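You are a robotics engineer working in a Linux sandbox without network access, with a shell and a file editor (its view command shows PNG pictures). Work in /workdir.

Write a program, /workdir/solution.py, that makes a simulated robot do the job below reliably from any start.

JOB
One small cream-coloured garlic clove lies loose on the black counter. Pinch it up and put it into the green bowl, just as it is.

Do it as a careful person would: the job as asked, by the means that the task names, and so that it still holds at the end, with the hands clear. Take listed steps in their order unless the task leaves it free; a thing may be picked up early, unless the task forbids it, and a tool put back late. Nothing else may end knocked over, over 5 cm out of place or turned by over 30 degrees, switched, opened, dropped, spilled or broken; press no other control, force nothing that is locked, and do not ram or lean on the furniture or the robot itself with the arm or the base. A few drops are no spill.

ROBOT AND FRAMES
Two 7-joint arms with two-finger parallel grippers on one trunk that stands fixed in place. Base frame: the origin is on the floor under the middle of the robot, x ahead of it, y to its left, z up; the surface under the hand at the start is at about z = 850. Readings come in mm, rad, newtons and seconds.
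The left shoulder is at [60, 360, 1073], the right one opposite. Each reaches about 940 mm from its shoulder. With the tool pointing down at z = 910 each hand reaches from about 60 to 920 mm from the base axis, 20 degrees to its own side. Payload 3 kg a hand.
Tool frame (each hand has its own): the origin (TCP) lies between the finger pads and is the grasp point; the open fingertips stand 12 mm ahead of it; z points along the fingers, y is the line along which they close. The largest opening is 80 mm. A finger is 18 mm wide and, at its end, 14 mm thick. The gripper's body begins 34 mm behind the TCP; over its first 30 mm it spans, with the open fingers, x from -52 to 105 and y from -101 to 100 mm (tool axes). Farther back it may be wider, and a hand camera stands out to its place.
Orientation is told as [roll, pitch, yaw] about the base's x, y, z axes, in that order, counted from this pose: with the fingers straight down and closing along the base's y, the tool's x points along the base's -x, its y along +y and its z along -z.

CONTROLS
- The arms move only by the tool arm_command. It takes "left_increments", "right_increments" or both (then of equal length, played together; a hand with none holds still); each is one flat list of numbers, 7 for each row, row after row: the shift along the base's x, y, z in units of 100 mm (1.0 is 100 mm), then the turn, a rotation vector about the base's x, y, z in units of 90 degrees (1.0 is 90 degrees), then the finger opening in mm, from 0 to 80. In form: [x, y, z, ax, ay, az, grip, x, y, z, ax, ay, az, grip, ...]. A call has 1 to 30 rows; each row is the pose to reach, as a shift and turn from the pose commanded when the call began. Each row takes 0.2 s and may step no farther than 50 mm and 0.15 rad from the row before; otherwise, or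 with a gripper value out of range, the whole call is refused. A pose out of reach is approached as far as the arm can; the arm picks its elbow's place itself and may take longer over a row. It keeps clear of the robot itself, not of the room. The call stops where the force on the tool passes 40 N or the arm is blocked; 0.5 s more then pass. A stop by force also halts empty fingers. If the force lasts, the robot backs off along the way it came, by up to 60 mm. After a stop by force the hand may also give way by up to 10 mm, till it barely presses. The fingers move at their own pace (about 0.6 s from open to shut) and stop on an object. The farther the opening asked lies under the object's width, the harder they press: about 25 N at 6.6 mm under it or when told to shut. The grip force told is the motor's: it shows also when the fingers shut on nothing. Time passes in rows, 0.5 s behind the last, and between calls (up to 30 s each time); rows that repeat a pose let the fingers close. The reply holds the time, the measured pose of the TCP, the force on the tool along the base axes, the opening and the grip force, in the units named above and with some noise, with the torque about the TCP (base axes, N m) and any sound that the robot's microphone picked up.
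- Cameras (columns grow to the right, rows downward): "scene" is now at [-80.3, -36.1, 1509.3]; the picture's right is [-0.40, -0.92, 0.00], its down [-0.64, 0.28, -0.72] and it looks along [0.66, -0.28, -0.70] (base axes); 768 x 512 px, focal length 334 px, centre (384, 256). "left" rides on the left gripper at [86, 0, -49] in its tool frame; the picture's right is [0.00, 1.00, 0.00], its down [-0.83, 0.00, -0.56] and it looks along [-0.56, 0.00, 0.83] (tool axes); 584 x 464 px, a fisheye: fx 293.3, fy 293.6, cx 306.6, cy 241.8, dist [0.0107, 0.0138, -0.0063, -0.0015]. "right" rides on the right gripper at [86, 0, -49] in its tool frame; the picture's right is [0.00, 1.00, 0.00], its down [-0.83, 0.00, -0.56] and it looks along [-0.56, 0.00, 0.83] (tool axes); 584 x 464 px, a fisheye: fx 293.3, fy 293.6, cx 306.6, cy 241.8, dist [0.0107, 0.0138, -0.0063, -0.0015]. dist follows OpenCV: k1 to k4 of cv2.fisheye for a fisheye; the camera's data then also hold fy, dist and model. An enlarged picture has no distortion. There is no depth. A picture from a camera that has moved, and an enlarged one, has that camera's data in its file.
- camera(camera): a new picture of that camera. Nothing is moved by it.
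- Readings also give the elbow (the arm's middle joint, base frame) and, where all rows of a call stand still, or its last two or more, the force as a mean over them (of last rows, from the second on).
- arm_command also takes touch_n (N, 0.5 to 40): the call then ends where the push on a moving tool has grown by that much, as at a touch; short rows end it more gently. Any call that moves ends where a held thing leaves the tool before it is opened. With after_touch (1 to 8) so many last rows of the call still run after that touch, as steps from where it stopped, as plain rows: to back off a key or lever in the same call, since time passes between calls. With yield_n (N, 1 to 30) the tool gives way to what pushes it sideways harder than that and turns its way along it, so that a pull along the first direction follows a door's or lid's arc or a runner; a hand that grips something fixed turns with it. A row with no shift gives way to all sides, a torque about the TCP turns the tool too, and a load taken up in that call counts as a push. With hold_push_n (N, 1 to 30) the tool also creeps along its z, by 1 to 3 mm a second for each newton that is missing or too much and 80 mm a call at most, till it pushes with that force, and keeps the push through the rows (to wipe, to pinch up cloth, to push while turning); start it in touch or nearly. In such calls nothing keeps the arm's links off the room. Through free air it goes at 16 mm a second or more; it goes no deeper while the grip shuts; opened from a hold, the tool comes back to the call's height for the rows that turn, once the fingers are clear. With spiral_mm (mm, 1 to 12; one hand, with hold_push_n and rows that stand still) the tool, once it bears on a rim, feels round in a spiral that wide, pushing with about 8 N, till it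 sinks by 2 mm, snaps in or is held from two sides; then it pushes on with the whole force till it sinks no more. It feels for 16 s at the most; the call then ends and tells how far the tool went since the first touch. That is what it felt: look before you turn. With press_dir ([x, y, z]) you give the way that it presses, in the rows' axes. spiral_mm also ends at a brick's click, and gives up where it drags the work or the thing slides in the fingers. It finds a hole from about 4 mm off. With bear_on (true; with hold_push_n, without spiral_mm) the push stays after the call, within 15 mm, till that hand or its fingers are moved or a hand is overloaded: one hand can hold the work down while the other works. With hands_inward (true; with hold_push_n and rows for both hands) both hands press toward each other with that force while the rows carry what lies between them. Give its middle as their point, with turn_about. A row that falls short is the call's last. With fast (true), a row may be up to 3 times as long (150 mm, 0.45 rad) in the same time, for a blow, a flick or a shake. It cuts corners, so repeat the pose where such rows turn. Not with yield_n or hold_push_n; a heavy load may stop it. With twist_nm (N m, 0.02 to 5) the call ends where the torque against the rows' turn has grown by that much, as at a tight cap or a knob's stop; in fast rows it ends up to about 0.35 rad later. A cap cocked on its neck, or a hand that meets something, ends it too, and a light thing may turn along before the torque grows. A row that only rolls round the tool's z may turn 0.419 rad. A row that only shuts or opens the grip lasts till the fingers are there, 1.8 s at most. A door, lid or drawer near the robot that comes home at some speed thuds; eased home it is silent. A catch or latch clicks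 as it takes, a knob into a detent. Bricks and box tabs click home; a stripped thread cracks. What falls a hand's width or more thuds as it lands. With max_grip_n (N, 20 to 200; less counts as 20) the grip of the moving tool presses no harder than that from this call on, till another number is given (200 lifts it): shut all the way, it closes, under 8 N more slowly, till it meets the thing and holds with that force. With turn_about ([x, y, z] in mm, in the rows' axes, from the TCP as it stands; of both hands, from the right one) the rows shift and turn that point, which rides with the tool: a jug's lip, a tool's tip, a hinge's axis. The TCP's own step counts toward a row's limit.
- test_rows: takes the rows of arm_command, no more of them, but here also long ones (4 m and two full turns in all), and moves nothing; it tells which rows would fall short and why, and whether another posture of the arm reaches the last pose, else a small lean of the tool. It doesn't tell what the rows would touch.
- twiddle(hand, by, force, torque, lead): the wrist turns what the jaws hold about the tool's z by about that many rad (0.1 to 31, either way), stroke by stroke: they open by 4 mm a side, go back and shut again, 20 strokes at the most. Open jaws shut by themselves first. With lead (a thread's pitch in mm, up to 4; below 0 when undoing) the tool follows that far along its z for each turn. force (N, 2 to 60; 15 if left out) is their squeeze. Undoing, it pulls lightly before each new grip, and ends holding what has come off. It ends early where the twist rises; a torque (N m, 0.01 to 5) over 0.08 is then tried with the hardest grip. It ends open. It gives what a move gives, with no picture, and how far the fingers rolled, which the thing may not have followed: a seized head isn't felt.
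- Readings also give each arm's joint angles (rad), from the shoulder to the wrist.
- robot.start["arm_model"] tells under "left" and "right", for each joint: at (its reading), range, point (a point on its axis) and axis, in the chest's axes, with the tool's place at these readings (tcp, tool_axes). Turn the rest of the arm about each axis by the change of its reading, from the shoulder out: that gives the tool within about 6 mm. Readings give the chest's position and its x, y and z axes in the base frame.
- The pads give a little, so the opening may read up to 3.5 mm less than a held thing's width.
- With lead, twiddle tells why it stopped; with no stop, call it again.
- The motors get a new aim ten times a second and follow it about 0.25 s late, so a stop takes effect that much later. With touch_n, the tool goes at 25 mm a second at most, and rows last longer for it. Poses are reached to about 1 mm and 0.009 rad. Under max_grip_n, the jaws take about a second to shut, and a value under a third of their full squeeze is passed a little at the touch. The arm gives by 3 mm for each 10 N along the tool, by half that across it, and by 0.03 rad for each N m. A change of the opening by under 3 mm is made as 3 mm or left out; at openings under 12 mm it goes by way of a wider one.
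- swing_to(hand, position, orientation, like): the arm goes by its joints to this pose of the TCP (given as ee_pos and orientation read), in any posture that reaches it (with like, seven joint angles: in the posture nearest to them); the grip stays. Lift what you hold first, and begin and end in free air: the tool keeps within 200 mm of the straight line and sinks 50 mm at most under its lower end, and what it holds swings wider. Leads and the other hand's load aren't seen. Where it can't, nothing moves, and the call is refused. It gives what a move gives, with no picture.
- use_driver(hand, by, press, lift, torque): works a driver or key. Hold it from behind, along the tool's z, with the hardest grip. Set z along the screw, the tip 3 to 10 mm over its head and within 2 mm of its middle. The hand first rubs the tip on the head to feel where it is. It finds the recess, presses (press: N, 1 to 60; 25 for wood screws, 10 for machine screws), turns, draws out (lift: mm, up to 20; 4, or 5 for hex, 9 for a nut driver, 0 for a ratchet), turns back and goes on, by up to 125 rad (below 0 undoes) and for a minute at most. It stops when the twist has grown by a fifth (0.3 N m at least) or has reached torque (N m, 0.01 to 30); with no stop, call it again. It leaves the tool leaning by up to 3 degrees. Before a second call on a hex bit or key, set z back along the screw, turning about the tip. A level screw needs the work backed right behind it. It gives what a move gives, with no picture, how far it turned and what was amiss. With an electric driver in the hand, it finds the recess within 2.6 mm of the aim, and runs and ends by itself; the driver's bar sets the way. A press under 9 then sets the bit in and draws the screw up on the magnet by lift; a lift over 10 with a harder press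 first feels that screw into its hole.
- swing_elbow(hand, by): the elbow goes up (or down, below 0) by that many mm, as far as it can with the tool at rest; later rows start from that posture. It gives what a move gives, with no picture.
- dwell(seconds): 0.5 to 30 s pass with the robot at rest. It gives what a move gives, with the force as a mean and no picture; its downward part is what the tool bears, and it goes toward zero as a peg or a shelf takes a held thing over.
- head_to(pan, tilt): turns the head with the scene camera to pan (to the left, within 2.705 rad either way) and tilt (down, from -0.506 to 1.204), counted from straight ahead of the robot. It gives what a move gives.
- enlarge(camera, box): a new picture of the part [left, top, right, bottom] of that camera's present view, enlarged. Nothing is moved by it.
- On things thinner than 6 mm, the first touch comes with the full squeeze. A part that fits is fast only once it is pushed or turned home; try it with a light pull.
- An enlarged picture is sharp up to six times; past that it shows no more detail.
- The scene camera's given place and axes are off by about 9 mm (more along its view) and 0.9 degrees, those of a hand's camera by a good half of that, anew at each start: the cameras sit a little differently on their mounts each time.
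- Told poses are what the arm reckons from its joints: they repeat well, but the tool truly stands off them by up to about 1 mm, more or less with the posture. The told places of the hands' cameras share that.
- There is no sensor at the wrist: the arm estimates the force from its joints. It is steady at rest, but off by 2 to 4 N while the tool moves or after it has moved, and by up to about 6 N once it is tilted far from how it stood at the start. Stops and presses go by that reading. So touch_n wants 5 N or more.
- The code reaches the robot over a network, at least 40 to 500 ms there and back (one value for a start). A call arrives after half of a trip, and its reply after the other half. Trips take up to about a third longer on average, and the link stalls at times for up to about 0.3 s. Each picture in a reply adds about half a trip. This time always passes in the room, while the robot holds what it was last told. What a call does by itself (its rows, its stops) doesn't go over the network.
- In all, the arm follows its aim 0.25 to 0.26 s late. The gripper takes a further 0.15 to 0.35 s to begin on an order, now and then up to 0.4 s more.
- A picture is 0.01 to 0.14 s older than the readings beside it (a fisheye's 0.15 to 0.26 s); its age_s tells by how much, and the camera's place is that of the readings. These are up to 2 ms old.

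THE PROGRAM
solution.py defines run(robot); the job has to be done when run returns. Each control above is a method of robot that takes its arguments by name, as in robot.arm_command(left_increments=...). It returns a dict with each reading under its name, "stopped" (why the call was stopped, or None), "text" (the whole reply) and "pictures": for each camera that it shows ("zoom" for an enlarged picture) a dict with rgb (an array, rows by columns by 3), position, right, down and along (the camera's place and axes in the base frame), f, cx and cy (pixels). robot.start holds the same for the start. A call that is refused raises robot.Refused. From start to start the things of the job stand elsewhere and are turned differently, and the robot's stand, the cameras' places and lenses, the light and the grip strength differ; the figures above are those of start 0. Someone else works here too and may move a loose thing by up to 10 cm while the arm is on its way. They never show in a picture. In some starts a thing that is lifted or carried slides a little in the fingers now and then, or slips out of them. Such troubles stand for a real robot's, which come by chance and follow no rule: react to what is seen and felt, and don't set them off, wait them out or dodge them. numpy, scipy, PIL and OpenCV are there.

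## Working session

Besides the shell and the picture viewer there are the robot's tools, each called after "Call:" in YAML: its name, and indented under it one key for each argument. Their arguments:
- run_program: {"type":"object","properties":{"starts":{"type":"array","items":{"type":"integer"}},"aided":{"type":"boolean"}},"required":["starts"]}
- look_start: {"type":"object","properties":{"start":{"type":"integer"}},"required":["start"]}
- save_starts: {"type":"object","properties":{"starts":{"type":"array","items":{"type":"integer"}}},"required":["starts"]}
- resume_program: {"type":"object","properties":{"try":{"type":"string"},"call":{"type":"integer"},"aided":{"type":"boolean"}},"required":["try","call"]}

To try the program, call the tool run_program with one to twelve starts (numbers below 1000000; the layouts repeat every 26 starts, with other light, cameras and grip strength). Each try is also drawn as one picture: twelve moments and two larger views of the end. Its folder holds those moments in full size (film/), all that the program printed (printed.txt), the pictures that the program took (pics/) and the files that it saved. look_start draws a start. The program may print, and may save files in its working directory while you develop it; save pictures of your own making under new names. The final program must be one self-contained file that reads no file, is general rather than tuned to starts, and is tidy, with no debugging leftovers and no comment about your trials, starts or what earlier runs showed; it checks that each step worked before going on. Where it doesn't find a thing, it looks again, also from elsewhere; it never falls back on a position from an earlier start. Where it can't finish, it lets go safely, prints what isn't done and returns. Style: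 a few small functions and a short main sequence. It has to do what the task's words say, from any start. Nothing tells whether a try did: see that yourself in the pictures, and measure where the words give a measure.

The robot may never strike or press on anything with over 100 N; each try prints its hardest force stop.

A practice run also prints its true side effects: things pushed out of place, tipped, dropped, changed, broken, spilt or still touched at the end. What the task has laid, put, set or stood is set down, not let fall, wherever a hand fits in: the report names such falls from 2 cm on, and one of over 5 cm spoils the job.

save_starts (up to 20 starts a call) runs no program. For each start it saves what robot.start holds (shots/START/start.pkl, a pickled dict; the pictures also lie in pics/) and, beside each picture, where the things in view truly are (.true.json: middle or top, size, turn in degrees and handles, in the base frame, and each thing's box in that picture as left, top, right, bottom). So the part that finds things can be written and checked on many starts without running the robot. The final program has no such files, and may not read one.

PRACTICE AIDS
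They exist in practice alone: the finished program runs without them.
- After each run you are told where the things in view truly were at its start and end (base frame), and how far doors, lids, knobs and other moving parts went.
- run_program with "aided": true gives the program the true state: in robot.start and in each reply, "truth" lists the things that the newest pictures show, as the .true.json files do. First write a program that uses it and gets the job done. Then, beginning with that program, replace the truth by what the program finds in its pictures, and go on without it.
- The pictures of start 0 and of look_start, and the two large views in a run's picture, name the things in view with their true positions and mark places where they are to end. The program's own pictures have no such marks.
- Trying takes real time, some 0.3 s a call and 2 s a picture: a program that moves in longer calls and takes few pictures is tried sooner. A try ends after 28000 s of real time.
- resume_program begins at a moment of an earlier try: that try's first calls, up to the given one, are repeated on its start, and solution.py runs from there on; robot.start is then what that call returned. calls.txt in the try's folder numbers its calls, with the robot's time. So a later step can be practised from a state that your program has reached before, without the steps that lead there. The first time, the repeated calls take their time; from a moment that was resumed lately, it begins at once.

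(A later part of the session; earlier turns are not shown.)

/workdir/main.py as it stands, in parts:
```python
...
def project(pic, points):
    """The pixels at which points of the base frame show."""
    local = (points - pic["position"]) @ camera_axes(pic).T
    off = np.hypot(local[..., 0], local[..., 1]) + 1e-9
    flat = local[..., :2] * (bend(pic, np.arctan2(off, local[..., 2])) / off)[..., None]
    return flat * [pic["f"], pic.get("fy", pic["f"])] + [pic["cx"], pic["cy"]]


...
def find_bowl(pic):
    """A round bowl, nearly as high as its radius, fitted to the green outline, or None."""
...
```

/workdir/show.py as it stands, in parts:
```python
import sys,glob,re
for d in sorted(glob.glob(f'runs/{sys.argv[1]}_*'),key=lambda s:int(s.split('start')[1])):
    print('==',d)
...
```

Call:
run_program:
  starts: [13,14,15,16,17,18,19,20,21,22,23,24]

```text
start 13: the program ran to its end; ended at 55 s after 36 calls; force stops 0; side effects: none; picture: runs/038_start13/film.png
truly, at the start (base frame, mm): bowl middle [573.0, -156.0, 884.0], turned 92.0 degrees; ramekin middle [480.0, 285.0, 873.0], turned -90.0 degrees
truly, at the end (base frame, mm): bowl middle [573.0, -155.0, 884.0], turned 92.0 degrees; ramekin middle [480.0, 285.0, 873.0], turned -90.0 degrees
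Done: the clove lies in the green bowl.

start 14: the program ran to its end; ended at 53 s after 39 calls; force stops 0; side effects: none; picture: runs/038_start14/film.png
truly, at the start (base frame, mm): bowl middle [422.0, -18.0, 884.0], turned -13.0 degrees; ramekin middle [350.0, 330.0, 873.0], turned -90.0 degrees; garlic husk middle [467.0, 128.0, 856.0], turned -90.0 degrees; garlic husk middle [467.0, 127.0, 853.0], turned -90.0 degrees
truly, at the end (base frame, mm): bowl middle [422.0, -19.0, 884.0], turned -13.0 degrees; ramekin middle [350.0, 330.0, 873.0], turned -90.0 degrees
truly, parts that move: left crockery cupboard door turns from 0 (shut) to 108 (open) degrees: 0 at the start, 0 to 0 on the way, 0 at the end
Done: the clove lies in the green bowl.

start 15: the program ran to its end; ended at 53 s after 42 calls; force stops 0; side effects: none; picture: runs/038_start15/film.png
truly, at the start (base frame, mm): bowl middle [586.0, -130.0, 884.0], turned -26.0 degrees; ramekin middle [657.0, 280.0, 873.0], turned -90.0 degrees; garlic husk middle [417.0, 78.0, 856.0], turned -90.0 degrees; garlic husk middle [417.0, 77.0, 853.0], turned -90.0 degrees
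truly, at the end (base frame, mm): bowl middle [586.0, -130.0, 884.0], turned -25.0 degrees; ramekin middle [657.0, 280.0, 873.0], turned -90.0 degrees
Done: the clove lies in the green bowl.

start 16: the program ran to its end; ended at 55 s after 36 calls; force stops 0; side effects: none; picture: runs/038_start16/film.png
truly, at the start (base frame, mm): bowl middle [588.0, -193.0, 884.0], turned -17.0 degrees; ramekin middle [386.0, 230.0, 873.0], turned -90.0 degrees; garlic husk middle [467.0, 28.0, 856.0], turned -90.0 degrees; garlic husk middle [467.0, 27.0, 853.0], turned -90.0 degrees
truly, at the end (base frame, mm): bowl middle [588.0, -193.0, 884.0], turned -17.0 degrees; ramekin middle [386.0, 230.0, 873.0], turned -90.0 degrees; garlic husk middle [584.0, -195.0, 860.0], turned -170.0 degrees; garlic husk middle [583.0, -195.0, 857.0], turned -170.0 degrees
Done: the clove lies in the green bowl.

start 17: the program ran to its end; ended at 69 s after 38 calls; force stops 0; side effects: none; picture: runs/038_start17/film.png
truly, at the start (base frame, mm): bowl middle [707.0, -207.0, 884.0], turned 121.0 degrees; ramekin middle [480.0, 316.0, 873.0], turned -90.0 degrees; garlic husk middle [417.0, 78.0, 856.0], turned -90.0 degrees; garlic husk middle [417.0, 77.0, 853.0], turned -90.0 degrees
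truly, at the end (base frame, mm): bowl middle [707.0, -207.0, 884.0], turned 121.0 degrees; ramekin middle [480.0, 316.0, 873.0], turned -90.0 degrees
Done: the clove lies in the green bowl.

start 18: the program ran to its end; ended at 69 s after 40 calls; force stops 0; side effects: none; picture: runs/038_start18/film.png
truly, at the start (base frame, mm): bowl middle [733.0, -31.0, 884.0], turned -127.0 degrees; ramekin middle [554.0, 280.0, 873.0], turned -90.0 degrees
truly, at the end (base frame, mm): bowl middle [733.0, -30.0, 884.0], turned -127.0 degrees; ramekin middle [554.0, 280.0, 873.0], turned -90.0 degrees
Done: the clove lies in the green bowl.

start 19: the program ran to its end; ended at 47 s after 36 calls; force stops 0; side effects: none; picture: runs/038_start19/film.png
truly, at the start (base frame, mm): bowl middle [493.0, -173.0, 884.0], turned 97.0 degrees; garlic husk middle [467.0, 28.0, 856.0], turned -90.0 degrees; garlic husk middle [467.0, 27.0, 853.0], turned -90.0 degrees; ramekin middle [335.0, 230.0, 873.0], turned -90.0 degrees
truly, at the end (base frame, mm): bowl middle [493.0, -172.0, 884.0], turned 97.0 degrees; ramekin middle [335.0, 230.0, 873.0], turned -90.0 degrees; garlic husk middle [488.0, -174.0, 860.0], turned -169.0 degrees; garlic husk middle [488.0, -175.0, 857.0], turned -169.0 degrees
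Done: the clove lies in the green bowl.

start 20: the program ran to its end; ended at 54 s after 38 calls; force stops 0; side effects: none; picture: runs/038_start20/film.png
truly, at the start (base frame, mm): bowl middle [586.0, 21.0, 884.0], turned 179.0 degrees; ramekin middle [480.0, 376.0, 873.0], turned -90.0 degrees; garlic husk middle [417.0, 78.0, 856.0], turned -90.0 degrees; garlic husk middle [417.0, 77.0, 853.0], turned -90.0 degrees
truly, at the end (base frame, mm): bowl middle [586.0, 20.0, 884.0], turned 179.0 degrees; ramekin middle [480.0, 376.0, 873.0], turned -90.0 degrees
Done: the clove lies in the green bowl.

start 21: the program ran to its end; ended at 62 s after 36 calls; force stops 0; side effects: none; picture: runs/038_start21/film.png
truly, at the start (base frame, mm): bowl middle [605.0, 77.0, 884.0], turned -139.0 degrees; garlic husk middle [417.0, 78.0, 856.0], turned -90.0 degrees; garlic husk middle [417.0, 77.0, 853.0], turned -90.0 degrees; ramekin middle [480.0, 461.0, 873.0], turned -90.0 degrees
truly, at the end (base frame, mm): bowl middle [605.0, 77.0, 884.0], turned -139.0 degrees; ramekin middle [480.0, 461.0, 873.0], turned -90.0 degrees
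Done: the clove lies in the green bowl.

start 22: the program ran to its end; ended at 50 s after 36 calls; force stops 0; side effects: none; picture: runs/038_start22/film.png
truly, at the start (base frame, mm): bowl middle [457.0, -141.0, 884.0], turned 49.0 degrees; ramekin middle [602.0, 280.0, 873.0], turned -90.0 degrees; garlic husk middle [417.0, 78.0, 856.0], turned -90.0 degrees; garlic husk middle [417.0, 77.0, 853.0], turned -90.0 degrees
truly, at the end (base frame, mm): bowl middle [457.0, -141.0, 884.0], turned 49.0 degrees; ramekin middle [602.0, 280.0, 873.0], turned -90.0 degrees
Done: the clove lies in the green bowl.

start 23: the program ran to its end; ended at 68 s after 42 calls; force stops 0; side effects: none; picture: runs/038_start23/film.png
truly, at the start (base frame, mm): bowl middle [544.0, -188.0, 884.0], turned -2.0 degrees; ramekin middle [667.0, 230.0, 873.0], turned -90.0 degrees; garlic husk middle [467.0, 28.0, 856.0], turned -90.0 degrees; garlic husk middle [467.0, 27.0, 853.0], turned -90.0 degrees
truly, at the end (base frame, mm): bowl middle [544.0, -188.0, 884.0], turned -2.0 degrees; garlic husk middle [540.0, -189.0, 860.0], turned -168.0 degrees; garlic husk middle [539.0, -189.0, 857.0], turned -168.0 degrees
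Done: the clove lies in the green bowl.

start 24: the program ran to its end; ended at 53 s after 36 calls; force stops 0; side effects: none; picture: runs/038_start24/film.png
truly, at the start (base frame, mm): bowl middle [422.0, -131.0, 884.0], turned -3.0 degrees; ramekin middle [480.0, 399.0, 873.0], turned -90.0 degrees; garlic husk middle [417.0, 78.0, 856.0], turned -90.0 degrees; garlic husk middle [417.0, 77.0, 853.0], turned -90.0 degrees
truly, at the end (base frame, mm): bowl middle [422.0, -131.0, 884.0], turned -3.0 degrees; ramekin middle [480.0, 399.0, 873.0], turned -90.0 degrees
truly, parts that move: left crockery cupboard door turns from 0 (shut) to 108 (open) degrees: 0 at the start, 0 to 0 on the way, 0 at the end
Done: the clove lies in the green bowl.
```

```bash
cd /workdir && cat > endview.py <<'EOF'
import sys,glob,json,numpy as np,cv2
from main import *
def load(p):
    d=json.load(open(p[:-4]+'.json')); d={k:(np.array(v) if isinstance(v,list) else v) for k,v in d.items()}
    d['rgb']=cv2.imread(p)[...,::-1].copy(); return d
T=[]
for d in sorted(glob.glob(f'runs/{sys.argv[1]}_*'),key=lambda s:int(s.split('start')[1])):
    p=sorted(f for f in glob.glob(d+'/pics/*.png') if 'left' in f or 'right' in f)[-1]
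    pic=load(p); b=find_bowl(pic)
    c=project(pic,np.append(b.xy,880)).astype(int) if b else np.array([292,232])
    im=cv2.copyMakeBorder(pic['rgb'],120,120,120,120,0)[c[1]:c[1]+240,c[0]:c[0]+240]
    im=cv2.resize(im,(400,400),interpolation=cv2.INTER_CUBIC)
    cv2.putText(im,d.split('/')[1],(5,18),0,.6,(255,255,0),2); T.append(im)
while len(T)%4: T.append(np.zeros_like(T[0]))
cv2.imwrite('g.png',np.vstack([np.hstack(T[i:i+4]) for i in range(0,len(T),4)])[...,::-1])
EOF
python3 endview.py 038
```

```text
(no output)
```

View /workdir/g.png

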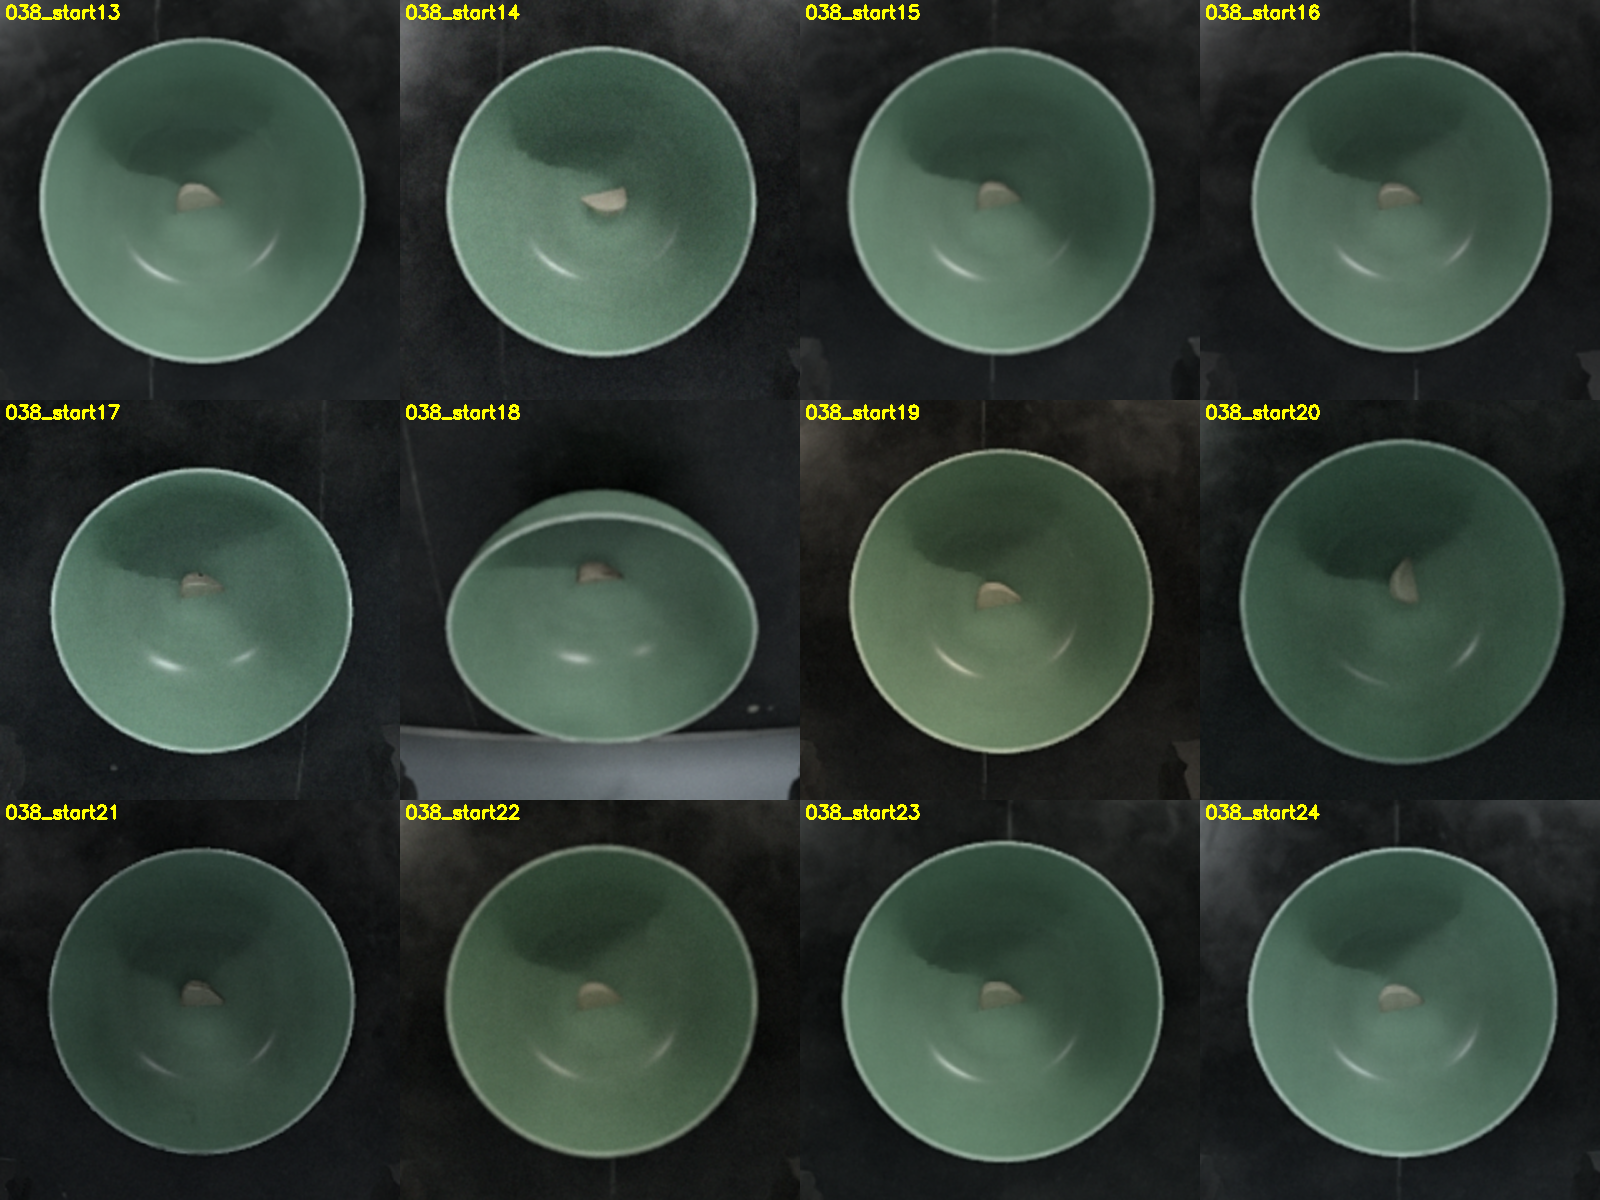

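Call:
run_program:
  starts: [25,1044,2084,3134,4180,5221,6258,7281,8326,9382,10403,11464]

```text
start 25: the program ran to its end; ended at 65 s after 36 calls; force stops 0; side effects: none; picture: runs/039_start25/film.png
truly, at the start (base frame, mm): bowl middle [470.0, -57.0, 884.0], turned -25.0 degrees; ramekin middle [526.0, 280.0, 873.0], turned -90.0 degrees; garlic husk middle [417.0, 78.0, 856.0], turned -90.0 degrees; garlic husk middle [417.0, 77.0, 853.0], turned -90.0 degrees
truly, at the end (base frame, mm): bowl middle [470.0, -57.0, 884.0], turned -25.0 degrees; ramekin middle [526.0, 280.0, 873.0], turned -90.0 degrees
Done: the clove lies in the green bowl.

start 1044: the program ran to its end; ended at 75 s after 39 calls; force stops 0; side effects: none; picture: runs/039_start1044/film.png
truly, at the start (base frame, mm): bowl middle [536.0, -36.0, 884.0], turned 158.0 degrees; ramekin middle [347.0, 230.0, 873.0], turned -90.0 degrees; garlic husk middle [467.0, 28.0, 856.0], turned -90.0 degrees
truly, at the end (base frame, mm): bowl middle [536.0, -36.0, 884.0], turned 158.0 degrees; ramekin middle [347.0, 230.0, 873.0], turned -90.0 degrees
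Done: the clove lies in the green bowl.

start 2084: the program ran to its end; ended at 85 s after 61 calls; force stops 0; side effects: none; picture: runs/039_start2084/film.png
truly, at the start (base frame, mm): bowl middle [536.0, -36.0, 884.0], turned 158.0 degrees; garlic husk middle [467.0, 28.0, 856.0], turned -90.0 degrees; ramekin middle [347.0, 230.0, 873.0], turned -90.0 degrees; garlic husk middle [467.0, 27.0, 853.0], turned -90.0 degrees
truly, at the end (base frame, mm): bowl middle [546.0, -113.0, 884.0], turned 158.0 degrees; ramekin middle [347.0, 230.0, 873.0], turned -90.0 degrees
Setback: the bowl has moved.
Done: the clove lies in the green bowl.

start 3134: the program ran to its end; ended at 57 s after 36 calls; force stops 0; side effects: none; picture: runs/039_start3134/film.png
truly, at the start (base frame, mm): bowl middle [422.0, -18.0, 884.0], turned -13.0 degrees; ramekin middle [350.0, 330.0, 873.0], turned -90.0 degrees; garlic husk middle [467.0, 128.0, 856.0], turned -90.0 degrees; garlic husk middle [467.0, 127.0, 853.0], turned -90.0 degrees
truly, at the end (base frame, mm): bowl middle [422.0, -18.0, 884.0], turned -13.0 degrees; ramekin middle [350.0, 330.0, 873.0], turned -90.0 degrees
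truly, parts that move: left crockery cupboard door turns from 0 (shut) to 108 (open) degrees: 0 at the start, 0 to 0 on the way, 0 at the end
Done: the clove lies in the green bowl.

start 4180: the program ran to its end; ended at 55 s after 41 calls; force stops 0; side effects: none; picture: runs/039_start4180/film.png
truly, at the start (base frame, mm): bowl middle [586.0, 21.0, 884.0], turned 179.0 degrees; ramekin middle [480.0, 376.0, 873.0], turned -90.0 degrees
truly, at the end (base frame, mm): bowl middle [586.0, 21.0, 884.0], turned 179.0 degrees; ramekin middle [480.0, 376.0, 873.0], turned -90.0 degrees
Done: the clove lies in the green bowl.

start 5221: the program ran to its end; ended at 56 s after 43 calls; force stops 0; side effects: none; picture: runs/039_start5221/film.png
truly, at the start (base frame, mm): bowl middle [605.0, 77.0, 884.0], turned -139.0 degrees; ramekin middle [480.0, 461.0, 873.0], turned -90.0 degrees; garlic husk middle [417.0, 78.0, 856.0], turned -90.0 degrees; garlic husk middle [417.0, 77.0, 853.0], turned -90.0 degrees
truly, at the end (base frame, mm): bowl middle [605.0, 77.0, 884.0], turned -139.0 degrees; ramekin middle [480.0, 461.0, 873.0], turned -90.0 degrees
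Done: the clove lies in the green bowl.

start 6258: the program ran to its end; ended at 58 s after 40 calls; force stops 0; side effects: none; picture: runs/039_start6258/film.png
truly, at the start (base frame, mm): bowl middle [733.0, -31.0, 884.0], turned -127.0 degrees; ramekin middle [554.0, 280.0, 873.0], turned -90.0 degrees; garlic husk middle [417.0, 78.0, 856.0], turned -90.0 degrees; garlic husk middle [417.0, 77.0, 853.0], turned -90.0 degrees
truly, at the end (base frame, mm): bowl middle [733.0, -31.0, 884.0], turned -127.0 degrees; ramekin middle [554.0, 280.0, 873.0], turned -90.0 degrees
Done: the clove lies in the green bowl.

start 7281: the program ran to its end; ended at 58 s after 36 calls; force stops 0; side effects: none; picture: runs/039_start7281/film.png
truly, at the start (base frame, mm): bowl middle [406.0, -134.0, 884.0], turned -159.0 degrees; ramekin middle [480.0, 335.0, 873.0], turned -90.0 degrees; garlic husk middle [417.0, 28.0, 856.0], turned -90.0 degrees; garlic husk middle [417.0, 27.0, 853.0], turned -90.0 degrees
truly, at the end (base frame, mm): bowl middle [406.0, -134.0, 884.0], turned -159.0 degrees; ramekin middle [480.0, 335.0, 873.0], turned -90.0 degrees
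truly, parts that move: left crockery cupboard door turns from 0 (shut) to 108 (open) degrees: 0 at the start, 0 to 0 on the way, 0 at the end
Done: the clove lies in the green bowl.

start 8326: the program ran to its end; ended at 62 s after 47 calls; force stops 0; side effects: none; picture: runs/039_start8326/film.png
truly, at the start (base frame, mm): bowl middle [771.0, -110.0, 884.0], turned 85.0 degrees; ramekin middle [596.0, 330.0, 873.0], turned -90.0 degrees; garlic husk middle [417.0, 128.0, 856.0], turned -90.0 degrees; garlic husk middle [417.0, 127.0, 853.0], turned -90.0 degrees
truly, at the end (base frame, mm): bowl middle [771.0, -110.0, 884.0], turned 84.0 degrees; ramekin middle [596.0, 330.0, 873.0], turned -90.0 degrees; mortar middle [548.0, -762.0, 895.0], turned -90.0 degrees
Done: the clove lies in the green bowl.

start 9382: the program ran to its end; ended at 48 s after 36 calls; force stops 0; side effects: none; picture: runs/039_start9382/film.png
truly, at the start (base frame, mm): bowl middle [457.0, -141.0, 884.0], turned 49.0 degrees; ramekin middle [602.0, 280.0, 873.0], turned -90.0 degrees; garlic husk middle [417.0, 78.0, 856.0], turned -90.0 degrees; garlic husk middle [417.0, 77.0, 853.0], turned -90.0 degrees
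truly, at the end (base frame, mm): bowl middle [457.0, -141.0, 884.0], turned 49.0 degrees; ramekin middle [602.0, 280.0, 873.0], turned -90.0 degrees
Done: the clove lies in the green bowl.

start 10403: the program ran to its end; ended at 50 s after 38 calls; force stops 0; side effects: none; picture: runs/039_start10403/film.png
truly, at the start (base frame, mm): bowl middle [686.0, 137.0, 884.0], turned 23.0 degrees; ramekin middle [530.0, 312.0, 873.0], turned -90.0 degrees; garlic husk middle [467.0, 78.0, 856.0], turned -90.0 degrees; garlic husk middle [467.0, 77.0, 853.0], turned -90.0 degrees
truly, at the end (base frame, mm): bowl middle [686.0, 137.0, 884.0], turned 23.0 degrees; ramekin middle [530.0, 312.0, 873.0], turned -90.0 degrees
Done: the clove lies in the green bowl.

start 11464: the program ran to its end; ended at 53 s after 36 calls; force stops 0; side effects: none; picture: runs/039_start11464/film.png
truly, at the start (base frame, mm): bowl middle [422.0, -131.0, 884.0], turned -3.0 degrees; garlic husk middle [417.0, 78.0, 856.0], turned -90.0 degrees; ramekin middle [480.0, 399.0, 873.0], turned -90.0 degrees; garlic husk middle [417.0, 77.0, 853.0], turned -90.0 degrees
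truly, at the end (base frame, mm): bowl middle [422.0, -130.0, 884.0], turned -3.0 degrees; ramekin middle [480.0, 399.0, 873.0], turned -90.0 degrees
truly, parts that move: left crockery cupboard door turns from 0 (shut) to 108 (open) degrees: 0 at the start, 0 to 0 on the way, 0 at the end
Done: the clove lies in the green bowl.
```

```bash
cd /workdir && cmp main.py solution.py && ls runs | tail -5 && cat endview.py && python3 endview.py 039
```

```text
039_start5221
039_start6258
039_start7281
039_start8326
039_start9382
import sys,glob,json,numpy as np,cv2
from main import *
def load(p):
    d=json.load(open(p[:-4]+'.json')); d={k:(np.array(v) if isinstance(v,list) else v) for k,v in d.items()}
    d['rgb']=cv2.imread(p)[...,::-1].copy(); return d
T=[]
for d in sorted(glob.glob(f'runs/{sys.argv[1]}_*'),key=lambda s:int(s.split('start')[1])):
    p=sorted(f for f in glob.glob(d+'/pics/*.png') if 'left' in f or 'right' in f)[-1]
    pic=load(p); b=find_bowl(pic)
    c=project(pic,np.append(b.xy,880)).astype(int) if b else np.array([292,232])
    im=cv2.copyMakeBorder(pic['rgb'],120,120,120,120,0)[c[1]:c[1]+240,c[0]:c[0]+240]
    im=cv2.resize(im,(400,400),interpolation=cv2.INTER_CUBIC)
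    cv2.putText(im,d.split('/')[1],(5,18),0,.6,(255,255,0),2); T.append(im)
while len(T)%4: T.append(np.zeros_like(T[0]))
cv2.imwrite('g.png',np.vstack([np.hstack(T[i:i+4]) for i in range(0,len(T),4)])[...,::-1])
```

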